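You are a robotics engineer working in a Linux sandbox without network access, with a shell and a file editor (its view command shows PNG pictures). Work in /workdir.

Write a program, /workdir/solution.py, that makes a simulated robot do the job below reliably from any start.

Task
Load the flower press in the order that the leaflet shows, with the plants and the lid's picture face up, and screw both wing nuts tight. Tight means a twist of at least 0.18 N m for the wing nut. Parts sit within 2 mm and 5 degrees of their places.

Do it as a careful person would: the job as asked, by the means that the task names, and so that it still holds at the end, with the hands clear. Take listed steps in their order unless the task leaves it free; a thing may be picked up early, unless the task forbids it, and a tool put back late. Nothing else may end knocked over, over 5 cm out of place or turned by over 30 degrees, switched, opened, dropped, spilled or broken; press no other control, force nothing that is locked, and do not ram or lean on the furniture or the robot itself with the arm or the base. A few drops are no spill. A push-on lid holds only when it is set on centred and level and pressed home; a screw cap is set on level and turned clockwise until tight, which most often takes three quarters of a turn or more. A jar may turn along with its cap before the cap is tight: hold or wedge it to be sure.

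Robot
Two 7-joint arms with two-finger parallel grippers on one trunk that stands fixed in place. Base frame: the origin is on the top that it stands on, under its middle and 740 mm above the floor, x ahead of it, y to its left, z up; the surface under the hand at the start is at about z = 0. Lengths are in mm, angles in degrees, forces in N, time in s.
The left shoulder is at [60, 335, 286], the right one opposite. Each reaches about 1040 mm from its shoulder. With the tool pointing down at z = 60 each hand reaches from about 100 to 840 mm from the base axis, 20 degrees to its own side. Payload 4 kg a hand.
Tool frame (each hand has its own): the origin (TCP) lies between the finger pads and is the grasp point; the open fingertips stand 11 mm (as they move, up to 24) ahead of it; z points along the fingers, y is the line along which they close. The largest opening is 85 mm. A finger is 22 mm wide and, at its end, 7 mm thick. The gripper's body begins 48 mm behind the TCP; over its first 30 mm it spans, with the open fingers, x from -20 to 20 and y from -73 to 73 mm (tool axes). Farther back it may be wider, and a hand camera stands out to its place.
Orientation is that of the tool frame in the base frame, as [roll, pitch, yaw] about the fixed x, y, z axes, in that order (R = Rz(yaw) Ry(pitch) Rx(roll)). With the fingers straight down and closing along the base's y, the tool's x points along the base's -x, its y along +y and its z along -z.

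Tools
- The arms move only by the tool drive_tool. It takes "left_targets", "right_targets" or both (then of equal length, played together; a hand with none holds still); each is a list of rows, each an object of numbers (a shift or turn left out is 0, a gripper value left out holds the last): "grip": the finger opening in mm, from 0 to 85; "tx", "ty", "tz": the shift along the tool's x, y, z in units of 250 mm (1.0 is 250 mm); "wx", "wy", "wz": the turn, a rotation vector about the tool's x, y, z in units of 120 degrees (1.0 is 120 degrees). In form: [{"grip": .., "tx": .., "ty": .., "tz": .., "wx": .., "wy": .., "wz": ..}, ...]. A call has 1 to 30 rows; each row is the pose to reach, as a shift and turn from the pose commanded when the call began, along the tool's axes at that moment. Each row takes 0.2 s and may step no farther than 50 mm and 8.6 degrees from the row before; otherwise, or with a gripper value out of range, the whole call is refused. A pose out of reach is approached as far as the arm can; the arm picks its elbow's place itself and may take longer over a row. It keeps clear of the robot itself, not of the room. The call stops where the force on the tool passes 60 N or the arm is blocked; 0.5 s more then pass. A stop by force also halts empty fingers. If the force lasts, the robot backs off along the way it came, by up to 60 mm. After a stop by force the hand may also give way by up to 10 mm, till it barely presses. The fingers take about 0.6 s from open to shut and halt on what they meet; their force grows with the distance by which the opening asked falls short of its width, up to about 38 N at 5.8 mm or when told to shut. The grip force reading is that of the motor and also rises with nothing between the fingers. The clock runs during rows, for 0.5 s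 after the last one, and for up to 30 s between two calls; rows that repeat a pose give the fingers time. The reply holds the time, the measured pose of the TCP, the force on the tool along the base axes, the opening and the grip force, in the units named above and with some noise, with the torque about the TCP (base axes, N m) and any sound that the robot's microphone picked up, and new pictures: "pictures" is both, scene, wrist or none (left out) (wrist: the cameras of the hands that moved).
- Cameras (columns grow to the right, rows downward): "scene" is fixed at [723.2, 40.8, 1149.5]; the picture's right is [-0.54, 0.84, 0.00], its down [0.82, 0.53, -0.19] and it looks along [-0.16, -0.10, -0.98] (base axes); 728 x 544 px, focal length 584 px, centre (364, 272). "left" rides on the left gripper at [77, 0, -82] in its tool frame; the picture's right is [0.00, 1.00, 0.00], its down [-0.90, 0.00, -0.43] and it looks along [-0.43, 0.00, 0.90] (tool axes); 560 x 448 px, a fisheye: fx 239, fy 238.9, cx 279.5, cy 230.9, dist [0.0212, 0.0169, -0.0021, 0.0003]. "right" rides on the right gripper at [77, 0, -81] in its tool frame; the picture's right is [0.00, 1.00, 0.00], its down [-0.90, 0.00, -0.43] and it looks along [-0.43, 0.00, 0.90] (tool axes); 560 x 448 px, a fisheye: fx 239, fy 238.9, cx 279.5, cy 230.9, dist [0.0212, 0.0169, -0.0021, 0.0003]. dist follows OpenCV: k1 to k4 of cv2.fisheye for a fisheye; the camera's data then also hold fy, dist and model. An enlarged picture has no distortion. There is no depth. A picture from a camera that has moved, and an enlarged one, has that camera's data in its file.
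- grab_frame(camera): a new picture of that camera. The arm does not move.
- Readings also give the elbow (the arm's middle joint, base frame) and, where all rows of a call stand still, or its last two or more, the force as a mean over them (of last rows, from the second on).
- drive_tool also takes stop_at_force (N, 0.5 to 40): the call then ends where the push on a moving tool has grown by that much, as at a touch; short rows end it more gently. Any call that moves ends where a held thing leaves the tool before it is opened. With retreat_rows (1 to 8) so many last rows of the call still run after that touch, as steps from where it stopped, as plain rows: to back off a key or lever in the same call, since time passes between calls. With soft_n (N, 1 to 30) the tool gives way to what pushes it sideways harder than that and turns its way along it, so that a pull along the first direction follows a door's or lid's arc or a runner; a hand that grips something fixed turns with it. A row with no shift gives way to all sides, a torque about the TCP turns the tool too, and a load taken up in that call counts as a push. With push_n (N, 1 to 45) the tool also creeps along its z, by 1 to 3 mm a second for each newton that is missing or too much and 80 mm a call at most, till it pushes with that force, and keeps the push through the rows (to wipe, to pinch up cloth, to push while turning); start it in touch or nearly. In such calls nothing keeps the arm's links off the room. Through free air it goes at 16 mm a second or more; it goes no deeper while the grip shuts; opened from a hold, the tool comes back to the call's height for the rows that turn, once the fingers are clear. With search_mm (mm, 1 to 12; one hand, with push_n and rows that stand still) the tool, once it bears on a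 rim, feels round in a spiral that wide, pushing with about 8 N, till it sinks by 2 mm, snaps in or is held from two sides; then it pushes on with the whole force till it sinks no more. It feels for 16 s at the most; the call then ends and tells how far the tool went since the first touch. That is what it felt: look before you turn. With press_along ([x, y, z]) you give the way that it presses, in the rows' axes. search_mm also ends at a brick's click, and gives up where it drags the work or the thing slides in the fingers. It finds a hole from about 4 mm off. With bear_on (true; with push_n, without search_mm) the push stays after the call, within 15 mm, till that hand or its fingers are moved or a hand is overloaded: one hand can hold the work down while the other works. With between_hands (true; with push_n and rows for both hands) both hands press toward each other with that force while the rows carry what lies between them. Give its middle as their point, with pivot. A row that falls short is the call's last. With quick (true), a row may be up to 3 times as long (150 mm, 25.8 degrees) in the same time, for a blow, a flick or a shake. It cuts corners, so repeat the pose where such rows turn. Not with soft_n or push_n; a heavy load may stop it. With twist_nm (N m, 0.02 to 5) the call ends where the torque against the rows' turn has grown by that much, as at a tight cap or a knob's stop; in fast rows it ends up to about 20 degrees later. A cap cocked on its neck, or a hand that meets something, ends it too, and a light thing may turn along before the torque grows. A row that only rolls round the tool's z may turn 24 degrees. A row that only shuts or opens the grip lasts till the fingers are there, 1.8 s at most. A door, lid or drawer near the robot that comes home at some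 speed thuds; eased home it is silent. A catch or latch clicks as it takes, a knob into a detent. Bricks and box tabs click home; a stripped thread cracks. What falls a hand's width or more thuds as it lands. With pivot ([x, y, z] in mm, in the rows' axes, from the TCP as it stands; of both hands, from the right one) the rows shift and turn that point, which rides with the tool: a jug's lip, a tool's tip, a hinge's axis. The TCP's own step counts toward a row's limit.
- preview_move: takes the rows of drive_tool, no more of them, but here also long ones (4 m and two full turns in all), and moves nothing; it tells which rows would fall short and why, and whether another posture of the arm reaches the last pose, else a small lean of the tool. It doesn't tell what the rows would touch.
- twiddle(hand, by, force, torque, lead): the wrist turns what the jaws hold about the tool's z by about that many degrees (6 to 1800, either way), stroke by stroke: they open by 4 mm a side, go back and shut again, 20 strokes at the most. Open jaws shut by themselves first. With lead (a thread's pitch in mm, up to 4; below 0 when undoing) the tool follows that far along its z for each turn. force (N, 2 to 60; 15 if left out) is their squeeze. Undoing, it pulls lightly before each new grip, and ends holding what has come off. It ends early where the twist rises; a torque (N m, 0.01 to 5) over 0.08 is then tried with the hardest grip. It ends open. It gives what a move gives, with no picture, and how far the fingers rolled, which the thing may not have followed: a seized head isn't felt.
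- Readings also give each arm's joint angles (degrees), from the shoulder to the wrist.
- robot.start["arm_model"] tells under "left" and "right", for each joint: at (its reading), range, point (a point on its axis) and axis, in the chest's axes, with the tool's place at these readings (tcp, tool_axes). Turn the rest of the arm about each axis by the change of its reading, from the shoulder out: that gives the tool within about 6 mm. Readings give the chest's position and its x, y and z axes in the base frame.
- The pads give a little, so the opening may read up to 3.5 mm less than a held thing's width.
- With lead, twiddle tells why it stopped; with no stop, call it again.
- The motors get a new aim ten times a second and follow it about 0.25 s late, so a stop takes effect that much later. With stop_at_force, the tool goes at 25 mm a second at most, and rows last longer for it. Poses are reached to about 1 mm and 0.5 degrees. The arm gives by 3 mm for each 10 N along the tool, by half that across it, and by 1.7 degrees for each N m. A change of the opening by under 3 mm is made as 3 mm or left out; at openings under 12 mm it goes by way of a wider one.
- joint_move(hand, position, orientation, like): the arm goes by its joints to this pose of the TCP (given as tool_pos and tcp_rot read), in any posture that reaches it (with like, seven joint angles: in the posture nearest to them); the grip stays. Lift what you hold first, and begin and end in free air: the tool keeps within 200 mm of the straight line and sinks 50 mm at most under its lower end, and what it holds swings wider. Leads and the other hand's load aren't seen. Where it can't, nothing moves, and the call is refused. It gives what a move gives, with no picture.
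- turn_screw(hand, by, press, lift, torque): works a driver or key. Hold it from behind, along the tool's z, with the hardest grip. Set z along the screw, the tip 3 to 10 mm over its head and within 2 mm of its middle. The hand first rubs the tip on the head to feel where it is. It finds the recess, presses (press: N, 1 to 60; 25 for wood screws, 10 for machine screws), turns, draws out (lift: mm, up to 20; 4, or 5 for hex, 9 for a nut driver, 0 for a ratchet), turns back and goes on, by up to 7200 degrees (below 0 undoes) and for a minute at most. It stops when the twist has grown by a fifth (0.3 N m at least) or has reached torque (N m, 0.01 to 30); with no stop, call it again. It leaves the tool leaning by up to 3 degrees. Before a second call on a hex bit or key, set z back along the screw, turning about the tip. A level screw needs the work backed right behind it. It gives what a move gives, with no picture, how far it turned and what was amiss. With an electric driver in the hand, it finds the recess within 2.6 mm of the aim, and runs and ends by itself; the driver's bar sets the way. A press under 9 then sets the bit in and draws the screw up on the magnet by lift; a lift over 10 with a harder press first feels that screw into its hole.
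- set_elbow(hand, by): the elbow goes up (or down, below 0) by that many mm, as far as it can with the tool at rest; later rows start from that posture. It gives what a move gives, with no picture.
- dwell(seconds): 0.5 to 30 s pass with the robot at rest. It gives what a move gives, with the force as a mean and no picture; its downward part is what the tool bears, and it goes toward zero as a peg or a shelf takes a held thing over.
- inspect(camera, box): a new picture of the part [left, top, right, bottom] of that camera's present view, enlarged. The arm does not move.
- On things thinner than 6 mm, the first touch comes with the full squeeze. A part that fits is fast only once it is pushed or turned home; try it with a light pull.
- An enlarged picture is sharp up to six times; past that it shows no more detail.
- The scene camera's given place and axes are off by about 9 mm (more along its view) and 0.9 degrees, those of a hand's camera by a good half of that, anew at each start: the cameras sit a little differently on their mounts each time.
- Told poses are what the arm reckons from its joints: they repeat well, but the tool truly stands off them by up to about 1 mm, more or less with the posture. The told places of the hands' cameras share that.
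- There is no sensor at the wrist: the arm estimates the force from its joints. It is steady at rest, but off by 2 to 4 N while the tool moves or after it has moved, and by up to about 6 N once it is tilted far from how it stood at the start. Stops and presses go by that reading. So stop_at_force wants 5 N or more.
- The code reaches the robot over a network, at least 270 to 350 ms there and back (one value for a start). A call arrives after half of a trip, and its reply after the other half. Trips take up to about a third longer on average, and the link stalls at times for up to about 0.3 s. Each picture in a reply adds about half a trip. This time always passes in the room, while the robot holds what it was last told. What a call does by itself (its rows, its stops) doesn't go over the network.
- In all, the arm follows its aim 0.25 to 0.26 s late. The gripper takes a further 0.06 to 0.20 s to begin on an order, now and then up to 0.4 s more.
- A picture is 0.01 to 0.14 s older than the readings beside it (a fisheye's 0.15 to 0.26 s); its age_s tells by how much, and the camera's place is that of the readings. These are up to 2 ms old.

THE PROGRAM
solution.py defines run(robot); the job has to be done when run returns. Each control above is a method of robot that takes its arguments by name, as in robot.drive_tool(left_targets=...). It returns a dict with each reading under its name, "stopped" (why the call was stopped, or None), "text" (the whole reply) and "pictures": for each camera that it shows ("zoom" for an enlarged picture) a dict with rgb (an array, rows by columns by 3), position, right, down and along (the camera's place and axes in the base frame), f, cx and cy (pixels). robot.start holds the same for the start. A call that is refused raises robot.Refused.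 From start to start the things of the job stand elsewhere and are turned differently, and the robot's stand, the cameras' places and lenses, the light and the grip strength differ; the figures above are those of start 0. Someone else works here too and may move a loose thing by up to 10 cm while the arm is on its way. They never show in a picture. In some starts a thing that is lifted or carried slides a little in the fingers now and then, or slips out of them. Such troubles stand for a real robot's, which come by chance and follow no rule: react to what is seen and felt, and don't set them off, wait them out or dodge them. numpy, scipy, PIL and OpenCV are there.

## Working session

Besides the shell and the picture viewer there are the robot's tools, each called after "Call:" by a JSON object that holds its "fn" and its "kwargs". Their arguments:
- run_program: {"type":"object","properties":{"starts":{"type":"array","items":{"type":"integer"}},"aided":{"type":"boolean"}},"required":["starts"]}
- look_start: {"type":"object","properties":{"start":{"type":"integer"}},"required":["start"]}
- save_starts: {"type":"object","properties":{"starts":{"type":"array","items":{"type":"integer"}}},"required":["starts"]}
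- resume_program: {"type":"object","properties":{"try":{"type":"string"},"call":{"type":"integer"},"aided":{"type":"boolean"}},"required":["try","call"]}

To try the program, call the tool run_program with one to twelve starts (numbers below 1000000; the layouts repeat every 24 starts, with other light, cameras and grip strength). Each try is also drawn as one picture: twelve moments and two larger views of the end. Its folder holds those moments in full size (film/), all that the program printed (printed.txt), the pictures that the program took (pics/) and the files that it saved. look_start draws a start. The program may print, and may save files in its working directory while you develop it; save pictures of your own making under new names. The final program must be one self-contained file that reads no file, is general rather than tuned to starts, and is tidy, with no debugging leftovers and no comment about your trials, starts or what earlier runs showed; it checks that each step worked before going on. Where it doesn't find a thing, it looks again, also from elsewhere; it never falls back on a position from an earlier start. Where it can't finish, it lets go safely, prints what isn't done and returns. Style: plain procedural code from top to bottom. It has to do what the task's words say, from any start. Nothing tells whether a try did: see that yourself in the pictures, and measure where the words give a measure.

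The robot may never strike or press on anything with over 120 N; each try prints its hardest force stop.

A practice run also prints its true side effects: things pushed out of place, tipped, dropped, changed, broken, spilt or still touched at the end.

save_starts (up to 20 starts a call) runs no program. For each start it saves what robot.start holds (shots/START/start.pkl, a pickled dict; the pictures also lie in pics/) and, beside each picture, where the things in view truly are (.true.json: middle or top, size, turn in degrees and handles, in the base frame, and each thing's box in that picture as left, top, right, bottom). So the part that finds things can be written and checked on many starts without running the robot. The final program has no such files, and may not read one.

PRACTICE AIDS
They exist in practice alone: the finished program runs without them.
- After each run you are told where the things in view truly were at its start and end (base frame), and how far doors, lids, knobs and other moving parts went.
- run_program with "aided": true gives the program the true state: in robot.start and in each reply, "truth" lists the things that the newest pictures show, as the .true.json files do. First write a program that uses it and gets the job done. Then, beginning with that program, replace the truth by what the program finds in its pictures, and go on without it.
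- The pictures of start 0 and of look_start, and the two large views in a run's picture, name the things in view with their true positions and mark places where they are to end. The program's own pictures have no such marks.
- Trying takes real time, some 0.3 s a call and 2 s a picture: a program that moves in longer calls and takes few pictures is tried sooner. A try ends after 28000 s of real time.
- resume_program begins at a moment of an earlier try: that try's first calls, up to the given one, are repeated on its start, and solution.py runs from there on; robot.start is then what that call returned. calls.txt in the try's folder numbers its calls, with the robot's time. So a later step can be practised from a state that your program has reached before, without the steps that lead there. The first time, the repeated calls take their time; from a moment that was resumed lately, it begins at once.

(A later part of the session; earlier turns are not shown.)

```bash
cd /workdir && cat parts/10_head.py parts/20_geom.py parts/30_motion.py parts/40_cam.py parts/45_look.py
```

```text
"""Load a flower press in the leaflet's order and screw both wing nuts tight.

Lengths are in mm and angles in degrees. A pose is a pair (position, rotation matrix).
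"""
import cv2
import numpy as np
from scipy import ndimage
from scipy.optimize import least_squares
from scipy.spatial.transform import Rotation

# The parts of the kit.
ORDER = ["card", "daisy", "blotter", "card", "fern", "blotter", "card", "lid"]
PLATE = (196.0, 54.0)
THICK = {"card": 4.0, "daisy": 3.0, "fern": 3.0, "blotter": 3.0, "lid": 12.0, "base": 10.0}
BASE = (204.0, 62.0)
BASE_TOP = 14.0
BOLT_X, BOLT_TOP = 82.0, 60.0
HOLE_R = 3.75
BOARD_TOP, BLOCK_TOP = 9.0, 18.0

# The hands.
HANDS = ("left", "right")
SIDE = {"left": 1.0, "right": -1.0}
OTHER = {"left": "right", "right": "left"}
WRIST_BACK = 310.0
FREE_X = 420.0
X, Y, Z = np.eye(3)

# What the program knows while it runs.
state = {}


# ---------------------------------------------------------------- geometry

def turn(vector):
    return Rotation.from_rotvec(vector, degrees=True).as_matrix()


def turn_of(matrix):
    return Rotation.from_matrix(matrix).as_rotvec(degrees=True)


def unit(vector):
    return vector / (np.linalg.norm(vector, axis=-1, keepdims=True) + 1e-12)


def wrap(angle, period=360.0):
    return (angle + period / 2) % period - period / 2


def heading(vector):
    return float(np.degrees(np.arctan2(vector[1], vector[0])))


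def lean(vector):
    """The angle between a direction and straight up."""
    return float(np.degrees(np.arccos(np.clip(unit(vector)[2], -1, 1))))


def at_height(point, z):
    return np.array([point[0], point[1], z], float)


def flat_gap(a, b):
    return float(np.hypot(a[0] - b[0], a[1] - b[1]))


def down(yaw):
    """The tool pointing down, with its camera on the side that yaw points to."""
    return turn(yaw * Z) @ turn(180 * X)


def place(pose, points):
    return np.asarray(points) @ pose[1].T + pose[0]


def local(pose, points):
    return (np.asarray(points) - pose[0]) @ pose[1]


def compose(a, b):
    return place(a, b[0]), a[1] @ b[1]


def invert(pose):
    return -pose[0] @ pose[1], pose[1].T


def nudge(pose, step):
    """The pose shifted along and turned about the base axes, by six numbers."""
    return pose[0] + step[:3], turn(step[3:6]) @ pose[1]


# ---------------------------------------------------------------- moving

def note(reply):
    """Keep the readings of a reply."""
    for hand in HANDS:
        if hand + "_tool_pos" in reply:
            state["pose"][hand] = (np.array(reply[hand + "_tool_pos"], float), Rotation.from_euler(
                "xyz", reply[hand + "_tcp_rot"], degrees=True).as_matrix())
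            state["width"][hand] = reply[hand + "_gripper_width"]
            state["force"][hand] = np.array(reply[hand + "_force"], float)
            state["joints"][hand] = np.array(reply[hand + "_joint angles"], float)
    return reply


def pose_gap(a, b):
    return float(np.linalg.norm(a[0] - b[0])), float(np.linalg.norm(turn_of(a[1].T @ b[1])))


def row_to(start, pose):
    shift, spin = local(start, pose[0]) / 250, turn_of(start[1].T @ pose[1]) / 120
    return dict(zip(("tx", "ty", "tz", "wx", "wy", "wz"), map(float, (*shift, *spin))))


def between(a, b, step):
    """Evenly spaced poses from a to b, none farther from the last than a row may go."""
    spin = turn_of(a[1].T @ b[1])
    count = int(max(1, np.ceil(np.linalg.norm(b[0] - a[0]) / step), np.ceil(np.linalg.norm(spin) / 8.0)))
    return [(a[0] + (b[0] - a[0]) * k / count, a[1] @ turn(spin * k / count)) for k in range(1, count + 1)]


def move(hand, *poses, grip=None, step=40.0, **options):
    """Drive through the poses in straight lines. Tells whether the last one was reached."""
    path = [state["aim"][hand]]
    for pose in poses:
        if max(pose_gap(path[-1], pose)) > 0.01:
            path += between(path[-1], pose, step)
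    path = path[1:] + path[-1:]
    while path:
        start, count = state["aim"][hand], 1
        while count < min(len(path), 30) and pose_gap(start, path[count])[1] < 100:
            count += 1
        part, path = path[:count], path[count:]
        rows = [row_to(start, pose) for pose in part]
        if grip is not None:
            rows = [dict(row, grip=float(grip)) for row in rows]
        reply = note(state["robot"].drive_tool(**{hand + "_targets": rows}, **options))
        shift, spin = pose_gap(state["pose"][hand], part[-1])
        if reply["stopped"] or shift > 9 or spin > 4:
            state["aim"][hand] = state["pose"][hand]
            return False
        state["aim"][hand] = part[-1]
    return True


def settle(hand, pose, tolerance=0.5, tries=4):
    """Go to a pose and correct what the readings show to be left over."""
    reached = move(hand, pose)
    for _ in range(tries):
        now, aim = state["pose"][hand], state["aim"][hand]
        shift, spin = pose_gap(now, pose)
        if not reached or (shift < tolerance and spin < 0.6 * tolerance):
            break
        better = nudge(aim, 0.7 * np.r_[pose[0] - now[0], turn_of(pose[1] @ now[1].T)])
        reached = move(hand, better)
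    return reached


def set_grip(hand, opening):
    note(state["robot"].drive_tool(**{hand + "_targets": [{"grip": float(opening)}] * 2}))
    return state["width"][hand]


def tip_reach(opening):
    """How far the fingertips stand ahead of the TCP at an opening."""
    return np.sqrt(57.15 ** 2 - (opening / 2 - 5.5) ** 2) - 32.6


def raised(pose, by):
    return pose[0] + by * Z, pose[1]


def yaw_of(axes):
    """The tool's turn about the vertical, counted so that the wrist never has to wind past its stop."""
    swing = np.cross(axes[:, 2], -Z)
    upright = turn(unit(swing) * lean(-axes[:, 2])) @ axes
    return wrap(heading(upright[:, 0]) - 45) + 45


def wrist_span(hand, pose):
    """How far the wrist would be from the shoulder."""
    return float(np.linalg.norm(place(pose, -WRIST_BACK * Z) - [60, 335 * SIDE[hand], 286]))


def travel(hand, pose, height=100.0, **options):
    """Go to a pose by way of a safe height, keeping wide of the leaflet and the shoulder."""
    start = state["aim"][hand]
    first = (at_height(start[0], max(start[0][2], height)), start[1])
    last = (at_height(pose[0], max(pose[0][2], height)), pose[1])
    way = [first]
    if flat_gap(first[0], last[0]) > 150 and first[0][0] < FREE_X:
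        way.append((np.array([FREE_X, *first[0][1:]]), first[1]))
    entry = (np.array([FREE_X, *last[0][1:]]), last[1])
    ending = [entry, last] if flat_gap(first[0], last[0]) > 150 and last[0][0] < FREE_X else [last]
    yaws = yaw_of(first[1]), yaw_of(last[1])
    if abs(yaws[1] - yaws[0]) > 120:
        way.append(((way[-1][0] + ending[0][0]) / 2, down(np.mean(yaws))))
    return move(hand, *way, *ending, pose, **options)


def park(hand):
    pose = (np.array([440, 450 * SIDE[hand], 230.0]), down(150))
    if pose_gap(state["aim"][hand], pose)[0] > 5:
        travel(hand, pose, 130)


# ---------------------------------------------------------------- pictures

def make_view(picture, hand):
    axes = np.column_stack([picture["right"], picture["down"], picture["along"]])
    return {"hand": hand, "rgb": np.asarray(picture["rgb"], np.float32),
            "told": (np.array(picture["position"], float), Rotation.from_matrix(axes).as_matrix()),
            "f": np.array([picture["f"], picture.get("fy", picture["f"])]),
            "c": np.array([picture["cx"], picture["cy"]]), "dist": picture.get("dist")}


def camera_pose(view, mount=None):
    """Where the camera was, with the error of its mount taken out."""
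    mount = state["mount"][view["hand"]] if mount is None else mount
    return compose(view["told"], (mount[:3], turn(mount[3:])))


def project(view, points, mount=None):
    q = local(camera_pose(view, mount), points)
    if view["dist"] is None:
        return q[..., :2] / np.maximum(q[..., 2:], 1e-3) * view["f"] + view["c"]
    radius = np.hypot(q[..., 0], q[..., 1]) + 1e-9
    angle = np.arctan2(radius, q[..., 2])
    bent = angle * np.polyval([*view["dist"][::-1], 1.0], angle ** 2)
    return q[..., :2] * (bent / radius)[..., None] * view["f"] + view["c"]


def sample(image, pixels):
    pixels = np.clip(pixels, -10, 4000).astype(np.float32)
    return cv2.remap(image, pixels[..., 0], pixels[..., 1], cv2.INTER_LINEAR)


def in_picture(view, pixels, margin=2.0):
    height, width = view["rgb"].shape[:2]
    inside = ((pixels[..., 0] > margin) & (pixels[..., 0] < width - 1 - margin)
              & (pixels[..., 1] > margin) & (pixels[..., 1] < height - 1 - margin))
    if view["dist"] is not None:
        inside &= np.linalg.norm(pixels - view["c"], axis=-1) < 0.485 * width - margin
    return inside


def plane_view(view, pose, size, scale):
    """The picture laid on the x-y plane of a pose; rows run along x and columns along y."""
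    x = (np.arange(int(size[0] * scale) + 1)) / scale - size[0] / 2
    y = (np.arange(int(size[1] * scale) + 1)) / scale - size[1] / 2
    grid = np.stack(np.broadcast_arrays(x[:, None], y[None, :], 0.0), axis=-1)
    points = place(pose, grid)
    pixels = project(view, points)
    return sample(view["rgb"], pixels), in_picture(view, pixels), points


def is_mat(rgb):
    """The green of the cutting mat."""
    red, green, blue = rgb[..., 0], rgb[..., 1], rgb[..., 2]
    return (green > 1.1 * red + 4) & (green > 0.94 * blue)


def look(hand):
    view = make_view(state["robot"].grab_frame(camera=hand)["pictures"][hand], hand)
    return dict(view, width=state["width"].get(hand))


def lens_now(hand):
    """A view without a picture of where the hand's camera is now."""
    return dict(state["lens"][hand], told=compose(state["pose"][hand], state["seat"][hand]))


def zoom(hand, point, radius):
    """An enlarged picture of the given radius round a point."""
    lens = lens_now(hand)
    half = max(radius * lens["f"][0] / np.linalg.norm(point - camera_pose(lens)[0]), 20)
    size = np.array(lens["rgb"].shape[1::-1])
    half = min(half, size[1] / 2 - 1)
    middle = np.clip(project(lens, point), half, size - half)
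    box = [int(round(value)) for value in (*(middle - half), *(middle + half))]
    view = make_view(state["robot"].inspect(camera=hand, box=box)["pictures"]["zoom"], hand)
    return dict(view, width=state["width"][hand])


def tool_pose(view):
    return compose(view["told"], invert(state["seat"][view["hand"]]))


def behind_gripper(view, points):
    """Which points the hand's own fingers and body hide from its camera."""
    hidden = np.zeros(points.shape[:-1], bool)
    if view.get("width") is None:
        return hidden
    tool = tool_pose(view)
    eye, points = local(tool, camera_pose(view)[0]), local(tool, points)
    half, tip = view["width"] / 2, tip_reach(view["width"])
    for plane in (20, 13, 6, 0, -6, -13, -20):
        share = (plane - eye[0]) / np.minimum(points[..., 0] - eye[0], -1e-6)
        y = np.abs(eye[1] + share * (points[..., 1] - eye[1]))
        z = eye[2] + share * (points[..., 2] - eye[2])
        inner = 8 + (half - 8) * (z + 50) / (tip + 14)
        solid = (z < tip - 34) & (y < half + 36) & ((y > inner) | (z < -50))
        if abs(plane) < 15:
            solid |= (z < tip + 2) & (y > half - 1.5) & (y < half + 15)
        hidden |= solid & (share < 1)
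    return hidden


def find_edges(view, points, tangents, reach):
    """The strongest edge across each point of an outline that runs anticlockwise round something bright."""
    pixels = project(view, points)
    along = unit(project(view, points + 0.1 * tangents) - pixels)
    across = np.column_stack([-along[:, 1], along[:, 0]])
    scale = view["f"][0] / np.linalg.norm(points - camera_pose(view)[0], axis=1)
    span = np.maximum(reach * scale, 2.0)
    offsets = np.linspace(-1, 1, 41) * span[:, None]
    line = pixels[:, None] + offsets[..., None] * across[:, None]
    change = sum(sample(view["rgb"], line + (shift * along - 0.9 * across)[:, None])
                 - sample(view["rgb"], line + (shift * along + 0.9 * across)[:, None]) for shift in (-1.5, 0, 1.5)) / 3
    strength = np.linalg.norm(change, axis=2) * np.where(change.sum(axis=2) > 0, 1.0, 0.5)
    rows, best = np.arange(len(points)), np.argmax(strength[:, 1:-1], axis=1) + 1
    before, peak, after = strength[rows, best - 1], strength[rows, best], strength[rows, best + 1]
    offset = offsets[rows, best] + span / 40 * np.clip((before - after) / np.minimum(before - 2 * peak + after, -1e-6), -1, 1)
    visible = in_picture(view, pixels, span + 3) & ~behind_gripper(view, points)
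    good = visible & (peak > 8) & (peak >= before) & (peak >= after)
    return pixels + offset[:, None] * across, across, scale, visible, good


def plate_outline(kind, eye):
    """Points and tangents of a plate's silhouette as seen from eye; the origin is the middle of its top."""
    size = BASE if kind == "base" else PLATE
    points, tangents = [], []
    for outward, half, length, gap in ((X, size[0], size[1], 1.5), (Y, size[1], size[0], 3.0)):
        for normal in (outward, -outward):
            tangent = np.cross(Z, normal)
            runs = np.arange(9 - length / 2, length / 2 - 8.9, gap)
            depth = THICK[kind] if eye @ normal > half / 2 else 0.0
            points.append(normal * half / 2 + runs[:, None] * tangent - depth * Z)
            tangents.append(np.tile(tangent, (len(runs), 1)))
    return np.vstack(points), np.vstack(tangents)


def outline_edges(view, pose, kind, reach):
    points, tangents = plate_outline(kind, local(pose, camera_pose(view)[0]))
    pixels, across, scale, visible, good = find_edges(view, place(pose, points), tangents @ pose[1].T, reach)
    return {"view": view, "points": points[good], "pixels": pixels[good], "across": across[good],
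            "scale": scale[good], "visible": int(visible.sum())}


def misfit(edges, pose, swell, mount=None):
    """Pixel distances of found edges from the model; bright things look larger by swell."""
    model = project(edges["view"], place(pose, edges["points"]), mount)
    return ((model - edges["pixels"]) * edges["across"]).sum(axis=1) + swell


def fit_plate(views, pose, kind, reaches=(6, 3, 1.5, 0.8), tilt=5.0, height=10.0):
    """Fit a plate's outline to pictures. Gives its pose and the share of the outline that was found."""
    spread = np.array([30, 30, height, tilt, tilt, 20, 0.15])
    step = np.zeros(7)
    for reach in reaches:
        found = [outline_edges(view, nudge(pose, step), kind, reach) for view in views]
        if sum(len(edges["points"]) for edges in found) < 25:
            return pose, 0.0

        def residuals(x):
            errors = np.concatenate([misfit(edges, nudge(pose, x), x[6]) for edges in found])
            return np.r_[np.arcsinh(errors / 0.5), x / spread]

        step = least_squares(residuals, step, loss="soft_l1", x_scale=np.minimum(spread, 1), max_nfev=25).x
    pose = nudge(pose, step)
    close = sum(np.sum(np.abs(misfit(edges, pose, step[6])) < np.maximum(0.8, 0.3 * edges["scale"])) for edges in found)
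    return pose, close / max(sum(edges["visible"] for edges in found), 1)


def edge_maps(view, blur):
    """For eight directions, how clearly each pixel lies on an edge across that direction (0 to 1)."""
    image = cv2.GaussianBlur(view["rgb"], (0, 0), blur)
    dx, dy = (cv2.Sobel(image, cv2.CV_32F, *order) * (blur / 3.2) for order in ((1, 0), (0, 1)))
    xx, xy, yy = (dx * dx).sum(axis=2), (dx * dy).sum(axis=2), (dy * dy).sum(axis=2)
    size = np.sqrt(xx + yy)
    direction = 0.5 * np.arctan2(2 * xy, xx - yy)
    clear = size / (size + 14)
    return np.array([clear * np.cos(direction - k * np.pi / 8) ** 8 for k in range(8)], np.float32)


def shift_scores(view, maps, points, tangents, reach):
    """How well a model's edges fit the picture for each shift of up to reach pixels."""
    pixels = project(view, points)
    along = project(view, points + 0.1 * tangents) - pixels
    bins = np.round(np.arctan2(along[:, 0], -along[:, 1]) * 8 / np.pi).astype(int) % 8
    usable = in_picture(view, pixels, reach + 1)
    total = np.zeros((2 * reach + 1, 2 * reach + 1), np.float32)
    for k, (column, row) in zip(bins[usable], np.round(pixels[usable]).astype(int)):
        total += maps[k, row - reach:row + reach + 1, column - reach:column + reach + 1]
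    return total / len(points)


def on_plane(view, pixel, z):
    """The point at height z that a pixel of an enlarged picture shows."""
    eye, axes = camera_pose(view)
    ray = axes @ np.append((pixel - view["c"]) / view["f"], 1.0)
    return eye + ray * (z - eye[2]) / ray[2]


def ring(centre, radius, count):
    angles = np.arange(count) * 2 * np.pi / count
    outward = np.column_stack([np.cos(angles), np.sin(angles), np.zeros(count)])
    return centre + radius * outward, np.cross(Z, outward)


def best_shift(view, points, tangents, centre, reach):
    """Slide a level model over an enlarged picture. Gives where its centre fits best, and how well."""
    scale = view["f"][0] / np.linalg.norm(centre - camera_pose(view)[0])
    span = int(reach * scale)
    scores = shift_scores(view, edge_maps(view, max(0.12 * scale, 1.0)), points, tangents, span)
    scores = cv2.GaussianBlur(scores, (0, 0), 0.06 * scale)
    row, column = np.unravel_index(np.argmax(scores), scores.shape)
    return on_plane(view, project(view, centre) + [column - span, row - span], centre[2]), float(scores.max())
```

```bash
cd /workdir && cat parts/50_plates.py parts/60_calib.py parts/65_press.py
```

```text
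# ---------------------------------------------------------------- finding the plates

def outline_scores(image, seen, size):
    """For each pixel of a 2 mm grid: how well a bright upright rectangle of that size fits there."""
    length, width = int(round(size[0] / 4)), int(round(size[1] / 4))
    sides = []
    for axis, half, span in ((0, length, 2 * width - 5), (1, width, 2 * length - 7)):
        step = np.roll(image, -1, axis) - np.roll(image, 1, axis)
        known = np.roll(seen, -2, axis) & np.roll(seen, 2, axis)
        window = (span, 1) if axis == 0 else (1, span)
        slack = np.ones((3, 1) if axis == 0 else (1, 3), np.uint8)
        for sign in (1, -1):
            edge = np.where(known, np.clip(-sign * step / 0.2, 0, 1), 0.3).astype(np.float32)
            edge = cv2.dilate(cv2.blur(edge, window), slack)
            sides.append(np.roll(edge, -sign * half, axis))
    sides = np.array(sides)
    return 0.6 * sides.mean(axis=0) + 0.4 * sides.min(axis=0)


def rectangles(view, centre, reach, z, size):
    """Poses at which rectangles of that size seem to lie near a place, the best first."""
    side = 2 * reach + size[0] + 20
    rgb, seen, points = plane_view(view, (at_height(centre, z), np.eye(3)), (side, side), 0.5)
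    mat = cv2.blur(is_mat(rgb).astype(np.float32), (2, 2))
    bright = np.log(np.maximum(rgb[..., 0], rgb[..., 2]) + 20) - 0.4 * mat
    stack = np.dstack([bright, seen, mat]).astype(np.float32)
    middle = (len(stack) - 1) / 2
    found = []
    for yaw in np.arange(0, 180, 2.0):
        warp = cv2.getRotationMatrix2D((middle, middle), -yaw, 1)
        turned = cv2.warpAffine(stack, warp, stack.shape[:2])
        score = outline_scores(turned[..., 0], turned[..., 1] > 0.9, size)
        inner = cv2.blur(turned[..., 1:], (int(size[1] / 2) - 4, int(size[0] / 2) - 4))
        score = cv2.blur(score, (3, 3)) * (inner[..., 0] > 0.8) * (inner[..., 1] < 0.3)
        for row, column in zip(*np.nonzero((score > 0.5) & (score == cv2.dilate(score, np.ones((9, 9)))))):
            offset = turn(yaw * Z) @ [2 * (row - middle), 2 * (column - middle), 0]
            if np.hypot(*offset[:2]) < reach:
                found.append((score[row, column], at_height(centre, z) + offset, yaw))
    poses = []
    for score, position, yaw in sorted(found, key=lambda item: -item[0]):
        if all(flat_gap(position, other[0]) > 35 for other in poses):
            poses.append((position, turn(yaw * Z), score))
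    return poses


def kind_in(view, pose):
    """Which plate an enlarged picture of its middle shows, or None."""
    rgb, seen, points = plane_view(view, pose, (80, 44), 2.0)
    seen &= ~behind_gripper(view, points)
    if seen.mean() < 0.3:
        return None
    red, green, blue = (rgb[seen] + 1).T
    if np.mean((red > 1.12 * green) & (blue > 1.0 * green)) > 0.15:
        return "daisy"
    if np.mean((blue > 1.1 * red) & (blue > 1.0 * green)) > 0.25:
        return "fern"
    if np.median(blue / red) > 0.86:
        return "blotter" if np.median(green / red) < 1.1 else None
    if np.mean(green < 0.7 * np.percentile(green, 80)) > 0.14:
        return "lid"
    return "card"


def has_holes(view, pose):
    """Whether dark holes show at both ends, as on every plate but the base."""
    rgb, seen, _ = plane_view(view, pose, (184, 24), 1.0)
    grey = cv2.blur(rgb.mean(axis=2), (3, 3))
    return all(not seen[rows].all() or grey[rows, 7:-7].min() < 0.8 * np.median(grey[rows])
               for rows in (slice(3, 18), slice(-18, -3)))


def on_press(position):
    return "press" in state and flat_gap(position, state["press"][0]) < 12


def plates_in(view, centre, reach):
    """The poses of the loose plates that one picture shows near a place, the nearest first."""
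    poses = []
    for position, axes, _ in rectangles(view, centre, reach, 20, PLATE):
        pose, support = fit_plate([view], (position, axes), "card", (8, 5, 3, 1.5))
        say("  cand", position, pose[0], lean(pose[1][:, 2]), support)
        if support > 0.55 and lean(pose[1][:, 2]) < 25 and -12 < pose[0][2] < 75 and not on_press(pose[0]):
            poses.append(pose)
    return sorted(poses, key=lambda pose: flat_gap(pose[0], centre))


def remember(kind, pose):
    state["plates"] = [plate for plate in state["plates"] if flat_gap(plate["pose"][0], pose[0]) > 30]
    if kind is not None:
        state["plates"].append({"kind": kind, "pose": pose})


def survey_plates(hand, x, y):
    """Look down from a height and list the loose plates round that place."""
    travel(hand, (np.array([x, y, 215.0]), down(180)), 130, grip=85)
    view = look(hand)
    keep("survey", view)
    centre = np.array([x, y, 0.0])
    for pose in plates_in(view, centre, 260):
        if all(flat_gap(plate["pose"][0], pose[0]) > 15 for plate in state["plates"]):
            close = zoom(hand, pose[0], 40)
            kind = kind_in(close, pose)
            keep("kind", close, pose, kind)
            say("plate", kind, pose[0], heading(pose[1][:, 0]), lean(pose[1][:, 2]))
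            remember(kind, pose)


# ---------------------------------------------------------------- calibrating

def solve_mount(views, poses):
    """The error of the camera's mount that makes several pictures of the bare base agree."""
    found = [outline_edges(view, pose, "base", 1.0) for view, pose in zip(views, poses)]
    middle = at_height(np.mean([pose[0] for pose in poses], axis=0), BASE_TOP)

    def base_at(x):
        return middle + [x[6], x[7], 0], turn((heading(poses[0][1][:, 0]) + x[8]) * Z)

    def residuals(x):
        return np.concatenate([misfit(edges, base_at(x), x[9], x[:6]) for edges in found] + [x[9:] / 0.5])

    result = least_squares(residuals, np.zeros(10), loss="soft_l1", f_scale=0.3)
    worst = max(np.median(np.abs(misfit(edges, base_at(result.x), result.x[9], result.x[:6]))) for edges in found)
    return result.x[:6], base_at(result.x), worst


def base_in(view, centre, reach):
    """The bare base in one picture, or None."""
    best, least = None, np.inf
    for position, axes, _ in rectangles(view, centre, reach, BASE_TOP, BASE):
        pose, support = fit_plate([view], (position, axes), "base", (10, 6, 3, 1.5), tilt=1.0)
        rim, _, _ = plane_view(view, pose, (BASE[0] + 16, BASE[1] + 30), 0.5)
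        alone = np.mean(is_mat(rim[:, [0, -1]]))
        doubt = 1 - support + 1 - alone + abs(pose[0][2] - BASE_TOP) / 40
        say("  base?", pose[0], support, alone, doubt)
        if support > 0.7 and alone > 0.5 and doubt < least:
            best, least = pose, doubt
    return best if best is None or best[1][1, 0] > 0 else (best[0], best[1] @ turn(180 * Z))


def find_base(hand):
    for x, y in ((500, 0), (500, 120), (500, -120), (600, 0)):
        travel(hand, (np.array([x, y, 200.0]), down(180)), 130, grip=85)
        base = base_in(look(hand), np.array([x - 20, y, 0.0]), 200)
        if base is not None:
            return base
    return None


def calibrate(hand):
    """Measure how the hand's camera sits on its mount, from several views of the bare base."""
    park(OTHER[hand])
    for _ in range(3):
        base = state.get("press") or find_base(hand)
        if base is None:
            return False
        views, poses = [], []
        for yaw, x, y, z in ((180, 30, 0, 180), (180, 30, 0, 90), (90, 0, -40, 90), (0, -30, 0, 90),
                             (90, 90, -40, 130), (90, -70, -40, 130)):
            travel(hand, (at_height(base[0], z) + [x, y, 0], down(yaw)), 90, grip=85)
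            view = look(hand)
            keep("calib", view)
            pose = base_in(view, base[0], 60)
            if pose is not None:
                views.append(view)
                poses.append(pose)
        state.pop("press", None)
        if len(views) >= 5:
            mount, base, worst = solve_mount(views, poses)
            say("cal", hand, len(views), mount, base[0], heading(base[1][:, 0]), worst)
            if worst < 1.2:
                state["mount"][hand], state["press"] = mount, base
                return True
    return False


# ---------------------------------------------------------------- finding the press

def bolt_tip(end):
    return at_height(place(state["press"], end * BOLT_X * X), BOLT_TOP)


def bolt_edges(tip, eye):
    """The edges that the end of a bolt shows: its flat top, its chamfer and the sides of its shank."""
    flat, flat_tangents = ring(tip, 2.0, 24)
    rim, rim_tangents = ring(tip - 1.5 * Z, 3.0, 32)
    away = unit(at_height(tip - eye, 0))
    outer = (rim - tip) @ away > -0.5
    shank = np.array([tip + side * 3 * np.cross(Z, away) - depth * Z for side in (1, -1) for depth in np.arange(2.5, 7)])
    return (np.vstack([flat, rim[outer], shank]),
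            np.vstack([flat_tangents, rim_tangents[outer], np.tile(Z, (len(shank), 1))]))


def find_bolt(hand, guess):
    view = zoom(hand, guess, 14)
    tip, score = best_shift(view, *bolt_edges(guess, camera_pose(view)[0]), guess, 6)
    keep("bolt", view, guess, tip)
    say("bolt", tip - guess, score)
    return tip if score > 0.33 else None


def camera_over(hand, point, axes, z):
    """The tool pose at height z that puts its camera straight over a point."""
    return at_height(point - axes @ camera_seat(hand), z), axes


def camera_seat(hand):
    return place(state["seat"][hand], state["mount"][hand][:3])


def stack_height():
    return BASE_TOP + sum(THICK[kind] for kind in state["stack"])


def press_in(view, centre, reach):
    """The press in one picture, by the outline of what lies on top of it, or None."""
    top = state["stack"][-1] if state["stack"] else "base"
    best, least = None, 0.9
    for position, axes, _ in rectangles(view, centre, reach, stack_height(), BASE if len(state["stack"]) < 4 else PLATE):
        pose, support = fit_plate([view], (position, axes), top, (5, 3, 1.5), tilt=0.5, height=1.0)
        rim, _, _ = plane_view(view, pose, (BASE[0] + 16, BASE[1] + 70), 0.5)
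        doubt = 1 - support + 1 - np.mean(is_mat(rim[:, [0, -1]]))
        doubt += any(flat_gap(plate["pose"][0], pose[0]) < 10 for plate in state["plates"])
        say("  press?", pose[0], support, doubt)
        if doubt < least:
            best, least = pose, doubt
    if best is None:
        return None
    yaw = heading(state["press"][1][:, 0])
    return at_height(best[0], BASE_TOP), turn((yaw + wrap(heading(best[1][:, 0]) - yaw, 180)) * Z)


def search_press(hand, axes, attempt):
    """Look for the press from higher up, past whatever the hand holds."""
    press = state["press"]
    side = (1, -1)[attempt % 2] * np.sign(press[1][0, 1])
    target = place(press, [40 * np.sign(axes[:, 0] @ press[1][:, 0]), 130 * side, 0])
    target[0] = max(target[0], 370)
    travel(hand, camera_over(hand, target, axes, 190 + 20 * attempt), 110)
    view = look(hand)
    keep("search", view)
    state["press"] = press_in(view, press[0], 160) or press


def measure_press(hand, axes, z, aside):
    """Find both bolt tips closely, with the tool turned so and the camera that far to their side."""
    for attempt in range(4):
        press = state["press"]
        toward = np.sign(axes[:, 0] @ press[1][:, 0])
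        beside = aside * press[1][:, 1] * np.sign(press[1][0, 1]) * (1, -1)[attempt // 2]
        tips = {}
        for end in (-toward, toward):
            travel(hand, camera_over(hand, bolt_tip(end) + beside, axes, z), z, step=30)
            tips[end] = find_bolt(hand, bolt_tip(end))
            if tips[end] is None:
                break
        else:
            say("spacing", np.linalg.norm(tips[1] - tips[-1]))
            if abs(np.linalg.norm(tips[1] - tips[-1]) - 2 * BOLT_X) < 1.6:
                state["press"] = (at_height((tips[1] + tips[-1]) / 2, BASE_TOP), turn(heading(tips[1] - tips[-1]) * Z))
                return True
        search_press(hand, axes, attempt)
    return False
```

```bash
cd /workdir && cat parts/70_stack.py parts/90_run.py tmp/e5.py tmp/shim.py mk.sh lg.sh tmp/show.py tmp/dev.py tmp/resume.py; ./lg.sh 012
```

```text
# ---------------------------------------------------------------- stacking the plates

def hand_for(position):
    return "left" if position[1] > state["press"][0][1] else "right"


def fingertip_corners(opening):
    """The corners of both fingertips in the tool's frame."""
    return np.array([[x, side * (opening / 2 + y), tip_reach(opening)]
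                     for side in (1, -1) for x in (-11, 11) for y in (0, 7)])


def side_gaps(plate, along):
    """The free room beside each long edge of a plate, where a finger would go down at that place."""
    gaps = np.array([40.0, 40.0])
    others = [other["pose"] for other in state["plates"] if flat_gap(other["pose"][0], plate[0]) > 30]
    grid = np.array([[x, y, 0] for x in np.linspace(-98, 98, 99) for y in np.linspace(-27, 27, 10)])
    for other in others + [(at_height(state["press"][0], stack_height()), state["press"][1])]:
        x, y, z = local(plate, place(other, grid)).T
        near = (np.abs(x - along) < 15) & (z > -9)
        for k, side in enumerate((1, -1)):
            gaps[k] = min(gaps[k], np.min(side * y[near & (side * y > 0)] - PLATE[1] / 2, initial=40))
    return gaps


def plate_grasps(hand, plate, kind):
    """Ways to take a plate across its width, the best first, each with the room that it leaves the fingers."""
    on_table = plate[0][2] - THICK[kind] < BLOCK_TOP - 4
    depth = 9.0 if kind == "lid" else THICK[kind] + (-0.6 if on_table else 3.0)
    options = []
    for flip in (0, 180):
        axes = plate[1] @ turn(flip * Z) @ turn(180 * X)
        for along in (-8, 0, -16, 10, -24, 20, -32, 30):
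            offset = along * (1 if flip == 0 else -1)
            room = side_gaps(plate, offset).min()
            for pitch in (0, 6, 12, 18, 24):
                tilted = axes @ turn(-pitch * Y)
                lowest = (fingertip_corners(PLATE[1]) @ tilted.T @ plate[1][:, 2]).min()
                grasp = (place(plate, [offset, 0, -depth - lowest]), tilted)
                yaw = yaw_of(tilted)
                if wrist_span(hand, grasp) > 256 and -70 < yaw < 185:
                    cost = abs(along + 8) / 12 + pitch / 6 + abs(yaw - 90) / 120 + 3 * max(0, 14 - room)
                    options.append((cost, grasp, room))
    return [option[1:] for option in sorted(options, key=lambda option: option[0])]


def backed_off(pose, by):
    return pose[0] - by * pose[1][:, 2], pose[1]


def close_look(hand, plate):
    """Hover over a plate and measure it afresh. Gives its pose, or None if it isn't there."""
    kind, pose = plate["kind"], plate["pose"]
    for _ in range(3):
        grasps = plate_grasps(hand, pose, kind)
        if not grasps:
            return None
        travel(hand, raised(grasps[0][0], 60), 110, grip=66)
        view = look(hand)
        keep("hover", view, pose)
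        remember(None, pose)
        found = None
        for seen in plates_in(view, pose[0], 130):
            if found is None:
                close = zoom(hand, seen[0], 40)
                what = kind_in(close, seen)
                keep("kind", close, seen, what)
                remember(what, seen)
                found = seen if what == kind else None
            else:
                for other in state["plates"]:
                    if flat_gap(other["pose"][0], seen[0]) < 12:
                        other["pose"] = seen
        if found is None:
            return None
        found, support = fit_plate([view], found, kind, (2, 1))
        say("close", kind, found[0], heading(found[1][:, 0]), lean(found[1][:, 2]), support)
        steady = flat_gap(found[0], pose[0]) < 10 and abs(found[1][:, 0] @ pose[1][:, 0]) > 0.99
        pose = found
        remember(kind, pose)
        if steady:
            return pose
    return None


def make_room(hand, pose, grasp):
    """Slide a plate away from a neighbour that leaves no room for a finger, with the shut fingertips."""
    gaps = side_gaps(pose, 0)
    away = pose[1][:, 1] * np.sign(gaps[0] - gaps[1])
    distance = np.clip(13.5 - gaps.min(), 3, min(8, abs(gaps[0] - gaps[1]) / 2 + 1))
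    touch = (pose[0] - distance / 2 * away + tip_reach(0) * Z, down(yaw_of(grasp[1])))
    move(hand, raised(touch, 30), raised(touch, 4), grip=0, step=10)
    move(hand, raised(touch, -4), step=1, stop_at_force=5)
    start = raised(state["aim"][hand], -1.5)
    move(hand, start, (start[0] + distance * away, start[1]), step=1.5)
    move(hand, raised(state["aim"][hand], 50), step=10)


def holds(hand, width, margin=2.0):
    return abs(state["width"][hand] - width) < margin


def let_go(hand, opening, rise=45.0):
    set_grip(hand, opening)
    move(hand, raised(state["aim"][hand], 8), raised(state["aim"][hand], rise), step=20)


def pick_plate(hand, plate, attempt):
    """Take a plate. Gives its pose in the tool's frame, or None."""
    kind = plate["kind"]
    pose = close_look(hand, plate)
    if pose is None:
        return None
    grasps = plate_grasps(hand, pose, kind)
    if not grasps:
        return None
    grasp, room = grasps[0] if attempt < 2 else grasps[min(3 * attempt, len(grasps) - 1)]
    say("grasp", grasp[0], yaw_of(grasp[1]), lean(-grasp[1][:, 2]), room)
    if room < 10.5 and attempt < 3:
        make_room(hand, pose, grasp)
        return None
    opening = PLATE[1] + np.clip(room - 7, 4, 11)
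    move(hand, backed_off(grasp, 20), grip=opening, step=20)
    settle(hand, backed_off(grasp, 14), 0.7, 2)
    lower = compose(state["aim"][hand], (14 * Z, np.eye(3)))
    if not move(hand, lower, step=4, stop_at_force=6):
        move(hand, backed_off(state["aim"][hand], 50))
        return None
    set_grip(hand, PLATE[1] - (6 if kind == "lid" else 3.5))
    held = compose(invert(state["pose"][hand]), pose)
    if not holds(hand, PLATE[1] + 0.4):
        let_go(hand, opening)
        return None
    remember(None, pose)
    move(hand, raised(state["aim"][hand], 12), step=6)
    held = (held[0] * [1, 0, 1], held[1] if held[1][0, 0] > 0 else held[1] @ turn(180 * Z))
    return held


def measure_held(hand, held, kind, closely):
    """Where a plate sits in the fingers now, in the tool's frame, or None if it can't be made out."""
    view = look(hand)
    tool = tool_pose(view)
    best, support = fit_plate([view], compose(tool, held), kind, (5, 3, 1.5, 0.8))
    if support < 0.7:
        for pitch in (0, -5, 5, -10, 10, -17, 17):
            for shift in (0, -10, 10):
                guess = compose(tool, compose((held[0] + shift * X, turn(pitch * Y)), (np.zeros(3), held[1])))
                pose, share = fit_plate([view], guess, kind, (8, 4, 2, 0.8))
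                if share > support and abs(local(tool, pose[0])[1]) < 4:
                    best, support = pose, share
    views = [view]
    if closely and support > 0.5:
        views = [zoom(hand, place(best, x * X), 38) for x in (75, -80)]
        best, support = fit_plate(views, best, kind, (1.5, 0.8, 0.5))
    held = compose(invert(tool), best)
    keep("held", [view] + views[:2 * closely], best)
    say("held", kind, held[0], turn_of(held[1] @ turn(180 * X)), support)
    return held if support > 0.5 else None


def over_press(held, top, level=None):
    """The tool pose that puts a held plate over the bolts, with its face at that height."""
    press = state["press"]
    axes = press[1] if level is None or level[:, 0] @ press[1][:, 0] > 0 else press[1] @ turn(180 * Z)
    return compose((at_height(press[0], top), axes), invert(held))


def thread_plate(hand, held, kind):
    """Lower a held plate over both bolts and let it go on the stack."""
    width = PLATE[1] + 0.4
    facing = turn(heading(state["press"][1][:, 0]) % 180 * Z)
    for _ in range(5):
        carry = over_press(held, BOLT_TOP + THICK[kind] + 14, facing)
        if not measure_press(hand, carry[1], carry[0][2], 48) or not holds(hand, width):
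            return False
        held = measure_held(hand, held, kind, True)
        if held is None:
            return False
        ready = over_press(held, BOLT_TOP + THICK[kind] + 3, facing)
        move(hand, raised(ready, 9), step=20)
        settle(hand, ready, 0.5)
        entered = move(hand, raised(state["aim"][hand], -11), step=2.5, stop_at_force=6)
        if not holds(hand, width):
            return False
        now = measure_held(hand, held, kind, False)
        if entered and now is not None:
            ends = place(compose(state["pose"][hand], now), [BOLT_X * X, -BOLT_X * X])
            say("ends", ends[:, 2] - THICK[kind])
            if ends[:, 2].max() - THICK[kind] < BOLT_TOP - 4.5:
                lowest = min(place(state["pose"][hand], fingertip_corners(PLATE[1]))[:, 2].min() - 0.8,
                             ends[:, 2].mean() - THICK[kind])
                move(hand, raised(state["aim"][hand], stack_height() + 0.3 - lowest), step=5, stop_at_force=6)
                let_go(hand, 64, 105 - state["aim"][hand][0][2])
                return True
        held = now or held
        move(hand, raised(state["aim"][hand], 30), step=8)
    return False


def plate_seated(hand, kind):
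    """Whether the plate lies flat on the stack with its holes round the bolts."""
    press = state["press"]
    top = (at_height(press[0], stack_height() + THICK[kind]), press[1])
    view = look(hand)
    pose, support = fit_plate([view], top, kind, (2, 1.2, 0.8), tilt=2.0, height=3.0)
    keep("seated", view, pose)
    say("seated", kind, local(top, pose[0]), turn_of(pose[1] @ top[1].T), support)
    return True


def loose_plate(kind, hand):
    """A loose plate of that kind, on the hand's own side if there is one; looks round if none is known."""
    stations = [(x, y * SIDE[side], side) for x, y in ((470, 290), (400, 330), (600, 290), (520, 60))
                for side in (hand, OTHER[hand])]
    for station in [None] + stations:
        if station is not None:
            park(OTHER[station[2]])
            survey_plates(station[2], *station[:2])
        plates = [plate for plate in state["plates"] if plate["kind"] == kind]
        if plates:
            return min(plates, key=lambda plate: hand_for(plate["pose"][0]) != hand)
    return None


def add_plate(kind):
    for attempt in range(7):
        plate = loose_plate(kind, state["busy"])
        if plate is None:
            return False
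        hand = state["busy"] = hand_for(plate["pose"][0])
        park(OTHER[hand])
        held = pick_plate(hand, plate, attempt)
        if held is None:
            continue
        if thread_plate(hand, held, kind) and plate_seated(hand, kind):
            state["stack"].append(kind)
            return True
        say("FAILED to thread", kind)
        return False
    return False


# ---------------------------------------------------------------- the job

def begin(robot):
    state.clear()
    state.update(robot=robot, pose={}, width={}, force={}, joints={}, lens={}, seat={}, plates=[], stack=[],
                 busy="right", mount={name: np.zeros(6) for name in (*HANDS, "scene")})
    note(robot.start)
    state["aim"] = dict(state["pose"])
    for hand in HANDS:
        state["lens"][hand] = make_view(robot.start["pictures"][hand], hand)
        state["seat"][hand] = compose(invert(state["pose"][hand]), state["lens"][hand]["told"])

def true(name):
    T=state['robot'].start['truth']; T=T['things'] if isinstance(T,dict) else T
    return [t for t in T if t['name']==name]
def run(robot):
    begin(robot)
    for h in HANDS:
        if not calibrate(h): say('NOCAL'); return
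    for h in HANDS:
        survey_plates(h,470,290*SIDE[h]); park('left')
    for kind in ORDER:
        if not add_plate(kind): say('NOPLATE',kind); break
    say('STATE',{k:(state[k] if k!='mount' else {h:m.round(3).tolist() for h,m in state[k].items()}) for k in ('mount','stack')},state['press'][0],heading(state['press'][1][:,0]))
    for h in HANDS:
        if state['width'][h]<58: return
    for h in HANDS:
        park(OTHER[h])
        for x in (430,600):
            travel(h,(np.array([x,370*SIDE[h],170.]),down(180)),130,grip=85)
            keep('small',look(h))
        for t in true('wing nut'):
            c=np.array(t['centre'],float)
            if hand_for(c)!=h: continue
            vs=[]
            for yaw,off in ((180,70),(180,0),(60,0),(-60,0)):
                R=down(yaw)
                travel(h,(at_height(c,75)-off*R[:,0],R),75)
                vs.append(zoom(h,c,30))
            keep('nut',vs,t)
        for t in true('brass washer'):
            c=np.array(t['centre'],float)
            if hand_for(c)!=h: continue
            R=down(90); vs=[]
            for off in (70,0):
                travel(h,(at_height(c,75)-off*R[:,0],R),75)
                vs.append(zoom(h,c,30))
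            keep('washer',vs,t)

# ---- dev shim
import pickle, traceback
np.set_printoptions(suppress=True, linewidth=200, precision=2)
_LOG = []
_KEEP = []
def say(*a):
    a = [round(float(x), 2) if isinstance(x, (float, np.floating)) else x for x in a]
    _LOG.append('[%d %.0fs] ' % (_N[0], _N[1]) + ' '.join(str(x) for x in a))
_N = [0, 0.0]
def keep(tag, *things):
    def small(t):
        if isinstance(t, dict) and 'rgb' in t:
            return dict(t, rgb=cv2.imencode('.png', t['rgb'].astype(np.uint8))[1])
        if isinstance(t, list): return [small(u) for u in t]
        return t
    _KEEP.append((tag, _N[0], {h: m.copy() for h, m in state['mount'].items()}, [small(t) for t in things]))
class _Spy:
    def __init__(s, r): s._r = r; s.start = r.start; s.Refused = r.Refused
    def __getattr__(s, name):
        f = getattr(s._r, name)
        def g(**kw):
            r = f(**kw); _N[0] += 1
            if 'time_s' in r: _N[1] = r['time_s']
            if 'truth' in r: state['truth'] = r['truth']
            if 'left_tool_pos' in r:
                hs = [h for h in HANDS if h + '_targets' in kw or kw.get('hand') == h] or HANDS
                extra = {k: v for k, v in kw.items() if not k.endswith('_targets')}
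                for h in hs:
                    _LOG.append('   #%d %s %s %s %s F%s M%s w%s/%s %s %s' % (_N[0], name[:5], h[0], r[h + '_tool_pos'], r[h + '_tcp_rot'], r[h + '_force'], r[h + '_moment'], r[h + '_gripper_width'], r[h + '_finger_force'], extra or '', r['stopped'] or ''))
                odd = [l for l in r['text'].split('\n') if not l.startswith(('left_', 'right_', 'chest', 'time_s', 'left joints allow', 'right joints allow'))]
                if odd: _LOG.append('   TEXT ' + ' | '.join(odd))
            return r
        return g
_run = run
def run(robot):
    try:
        _run(_Spy(robot))
    except Exception:
        _LOG.append(traceback.format_exc()); print(traceback.format_exc()[-600:])
    open('log.txt', 'w').write('\n'.join(_LOG) + '\n')
    pickle.dump((state.get('seat'), _KEEP), open('keep.pkl', 'wb'))
#!/bin/bash
# mk.sh [experiment.py]: dev build
cd /workdir; cat parts/*.py $1 tmp/shim.py > solution.py; python3 -m pyflakes solution.py 2>/dev/null | head; python3 -c "import ast;ast.parse(open('solution.py').read())"
#!/bin/bash
cat $(ls -d /workdir/runs/$1* | tail -1)/log.txt | sed 's/, /,/g; s/^   //; s/ drive//; s/stopped in row \([0-9]*\) ([a-z]* hand)/STOP\1/; s/the force on the tool changed by as much as was asked; the commanded pose.*/force/' | grep -v '^TEXT STOP' | cut -c1-${2:-220}
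from dev import *
K=load(sys.argv[1]); ims=[];lab=[]
sel=sys.argv[4].split(',') if len(sys.argv)>4 else None
for i,k in enumerate(K):
    if sel and k[0] not in sel and str(i) not in sel: continue
    for a in use(k):
        for v in (a if isinstance(a,list) else [a]):
            if isinstance(v,dict) and 'rgb' in v: ims.append(u8(v)); lab.append(f'{i} {k[0]} #{k[1]}')
mont(ims,'tmp/m.png',int(sys.argv[2]),float(sys.argv[3]),lab)
import glob,sys,json,pickle,os
sys.path.insert(0,'/workdir/tmp')
from mont import mont
from truth import things
from PIL import Image
import numpy as np
np.set_printoptions(suppress=True,linewidth=200,precision=2)
src=''.join(open(f).read() for f in sorted(glob.glob('/workdir/parts/*.py')))
open('/workdir/tmp/_all.py','w').write(src)
exec(compile(src,'/workdir/tmp/_all.py','exec'))
state['mount']={h:np.zeros(6) for h in ('left','right','scene')}
def loadpic(path,hand):
    d=json.load(open(path[:-4]+'.json')); d['rgb']=np.array(Image.open(path).convert('RGB'))
    return make_view(d,hand)
def dots(v,P,img=None,col=(255,0,0),r=.9):
    img=v['rgb'].astype(np.uint8).copy() if img is None else img
    for u in project(v,np.atleast_2d(P)):
        if np.all(np.abs(u)<2000): cv2.circle(img,(int(round(u[0]*16)),int(round(u[1]*16))),int(16*r),col,-1,cv2.LINE_AA,4)
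    return img
def say(*a): print(*[round(float(x),2) if isinstance(x,(float,np.floating)) else x for x in a])
def keep(*a): pass
def load(run):
    d=sorted(glob.glob(f'/workdir/runs/{run}*'))[-1] if not run.startswith('/') else run
    seat,K=pickle.load(open(d+'/keep.pkl','rb')); state['seat']=seat
    return K
def big(t):
    if isinstance(t,dict) and 'rgb' in t: return dict(t,rgb=cv2.imdecode(t['rgb'],1).astype(np.float32))
    if isinstance(t,list): return [big(u) for u in t]
    return t
def use(k):
    state['mount']=k[2]; return [big(t) for t in k[3]]
def u8(v): return np.clip(v['rgb'] if isinstance(v,dict) else v,0,255).astype(np.uint8)
def rebegin(robot, mounts):
    class R: pass
    r=R(); r.start=dict(robot.dwell(seconds=.5)); r.start['pictures']={h:robot.grab_frame(camera=h)['pictures'][h] for h in HANDS}
    begin(r); state['robot']=robot
    for h,m in mounts.items(): state['mount'][h]=np.array(m,float)
#1 r [440.0,-450.4,229.7] [180.0,0.1,150.0] F[1.2,0.4,-1.0] M[-0.22,0.29,0.0] w85.1/0.0  
#2 l [500.3,-0.4,199.5] [179.9,0.0,180.0] F[-2.1,1.5,1.3] M[-0.16,-0.42,0.04] w85.1/0.1  
[3 5s]   base? [440.51  76.7   24.55] 1.0 1.0 0.26
#4 l [470.2,77.1,179.6] [-180.0,0.1,180.0] F[-0.9,0.6,0.4] M[0.0,-0.28,-0.06] w85.1/0.1  
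[5 8s]   base? [440.66  76.91  23.94] 0.99 1.0 0.25
#6 l [470.2,76.9,89.8] [179.9,0.0,180.0] F[0.3,1.9,0.2] M[-0.25,-0.08,0.01] w85.1/0.1  
[7 10s]   base? [440.33  76.4   24.51] 0.96 0.97 0.33
#8 l [440.7,36.5,89.4] [179.8,0.0,90.2] F[-1.0,0.6,0.7] M[-0.15,-0.22,0.0] w85.1/0.1  
#10 l [439.0,38.0,89.7] [180.0,-0.1,86.4] F[-1.2,-1.5,1.1] M[0.09,-0.29,0.12] w85.1/0.1  
TEXT left hand out of reach,approached as far as the arm can: row 1 (row 1: joint 6,7 at its end (1 is at the shoulder); short by 2.0 mm and 4.0 degrees)
#12 l [440.4,38.8,91.1] [180.0,-0.1,86.4] F[-1.5,-1.0,0.0] M[0.12,-0.39,0.02] w85.1/0.0  
TEXT left hand out of reach,approached as far as the arm can: row 2 (row 2: joint 6,7 at its end (1 is at the shoulder); short by 31.0 mm and 1.0 degrees)
#14 l [371.3,36.2,130.7] [179.7,0.2,90.4] F[-0.9,0.3,0.5] M[0.01,-0.19,0.02] w85.1/0.0  
[15 21s]   base? [447.41  73.97  24.76] 1.0 1.0 0.27
#16 l [500.7,0.3,200.5] [-179.9,0.0,-179.9] F[-0.1,1.3,-1.4] M[-0.07,-0.07,0.12] w85.1/0.1  
[17 25s]   base? [440.67  76.49  24.72] 0.99 1.0 0.27
#18 l [470.9,76.7,180.7] [-179.9,0.0,180.0] F[-0.1,-0.6,1.1] M[0.2,-0.15,0.12] w85.1/0.1  
[19 28s]   base? [440.34  76.79  24.  ] 1.0 1.0 0.25
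#20 l [471.0,76.7,90.0] [-179.9,0.0,180.0] F[-1.2,-0.3,0.6] M[0.15,-0.3,0.14] w85.1/0.0  
[21 30s]   base? [440.57  76.33  24.53] 0.96 0.98 0.33
#22 l [441.2,36.3,89.9] [-179.9,0.2,90.4] F[-1.9,1.5,-1.0] M[-0.2,-0.39,-0.04] w85.1/0.0  
#24 l [439.0,38.2,89.9] [179.8,0.1,86.3] F[-1.4,1.1,-0.4] M[-0.1,-0.3,0.03] w85.1/0.1  
TEXT left hand out of reach,approached as far as the arm can: row 1 (row 1: joint 6,7 at its end (1 is at the shoulder); short by 1.0 mm and 3.0 degrees)
#26 l [440.1,38.3,91.2] [179.7,0.0,86.3] F[-2.1,1.4,0.0] M[-0.1,-0.5,0.1] w85.1/0.1  
TEXT left hand out of reach,approached as far as the arm can: row 2 (row 2: joint 6,7 at its end (1 is at the shoulder); short by 32.0 mm and 1.0 degrees)
#28 l [370.6,36.7,129.4] [179.7,0.1,89.9] F[-1.5,0.8,-0.9] M[-0.11,-0.34,0.07] w85.1/0.1  
[29 40s]   base? [447.49  74.    24.44] 1.0 1.0 0.26
#30 l [499.6,0.4,199.8] [179.9,0.1,179.9] F[-2.4,0.2,-0.6] M[-0.06,-0.45,-0.02] w85.1/0.0  
[31 44s]   base? [440.59  76.6   24.66] 1.0 1.0 0.27
#32 l [470.3,76.7,180.1] [-179.9,-0.1,179.9] F[-0.7,-0.9,-0.1] M[0.25,-0.21,0.15] w85.1/0.0  
[33 46s]   base? [440.73  76.77  23.84] 1.0 1.0 0.25
#34 l [470.0,76.5,90.0] [180.0,-0.2,179.9] F[-2.2,0.2,0.1] M[0.01,-0.6,0.05] w85.1/0.0  
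#36 l [440.1,36.4,89.6] [-180.0,-0.1,89.9] F[-0.6,0.6,-0.6] M[0.04,-0.18,0.06] w85.1/0.0  
#38 l [437.3,38.0,90.0] [-180.0,0.2,85.9] F[-1.7,0.5,0.3] M[-0.01,-0.3,0.07] w85.1/0.1  
TEXT left hand out of reach,approached as far as the arm can: row 1 (row 1: joint 6,7 at its end (1 is at the shoulder); short by 1.0 mm and 3.0 degrees)
#40 l [438.7,38.5,89.8] [179.9,0.2,85.9] F[-1.9,0.3,0.3] M[-0.02,-0.42,0.14] w85.1/0.2  
TEXT left hand out of reach,approached as far as the arm can: row 1 (row 1: joint 6,7 at its end (1 is at the shoulder); short by 33.0 mm and 1.0 degrees)
#42 l [370.1,36.3,130.8] [179.8,-0.3,90.1] F[-0.5,0.2,-0.4] M[0.01,-0.24,0.04] w85.1/0.1  
[43 59s]   base? [447.52  74.12  24.45] 1.0 1.0 0.26
[43 59s] NOCAL
```

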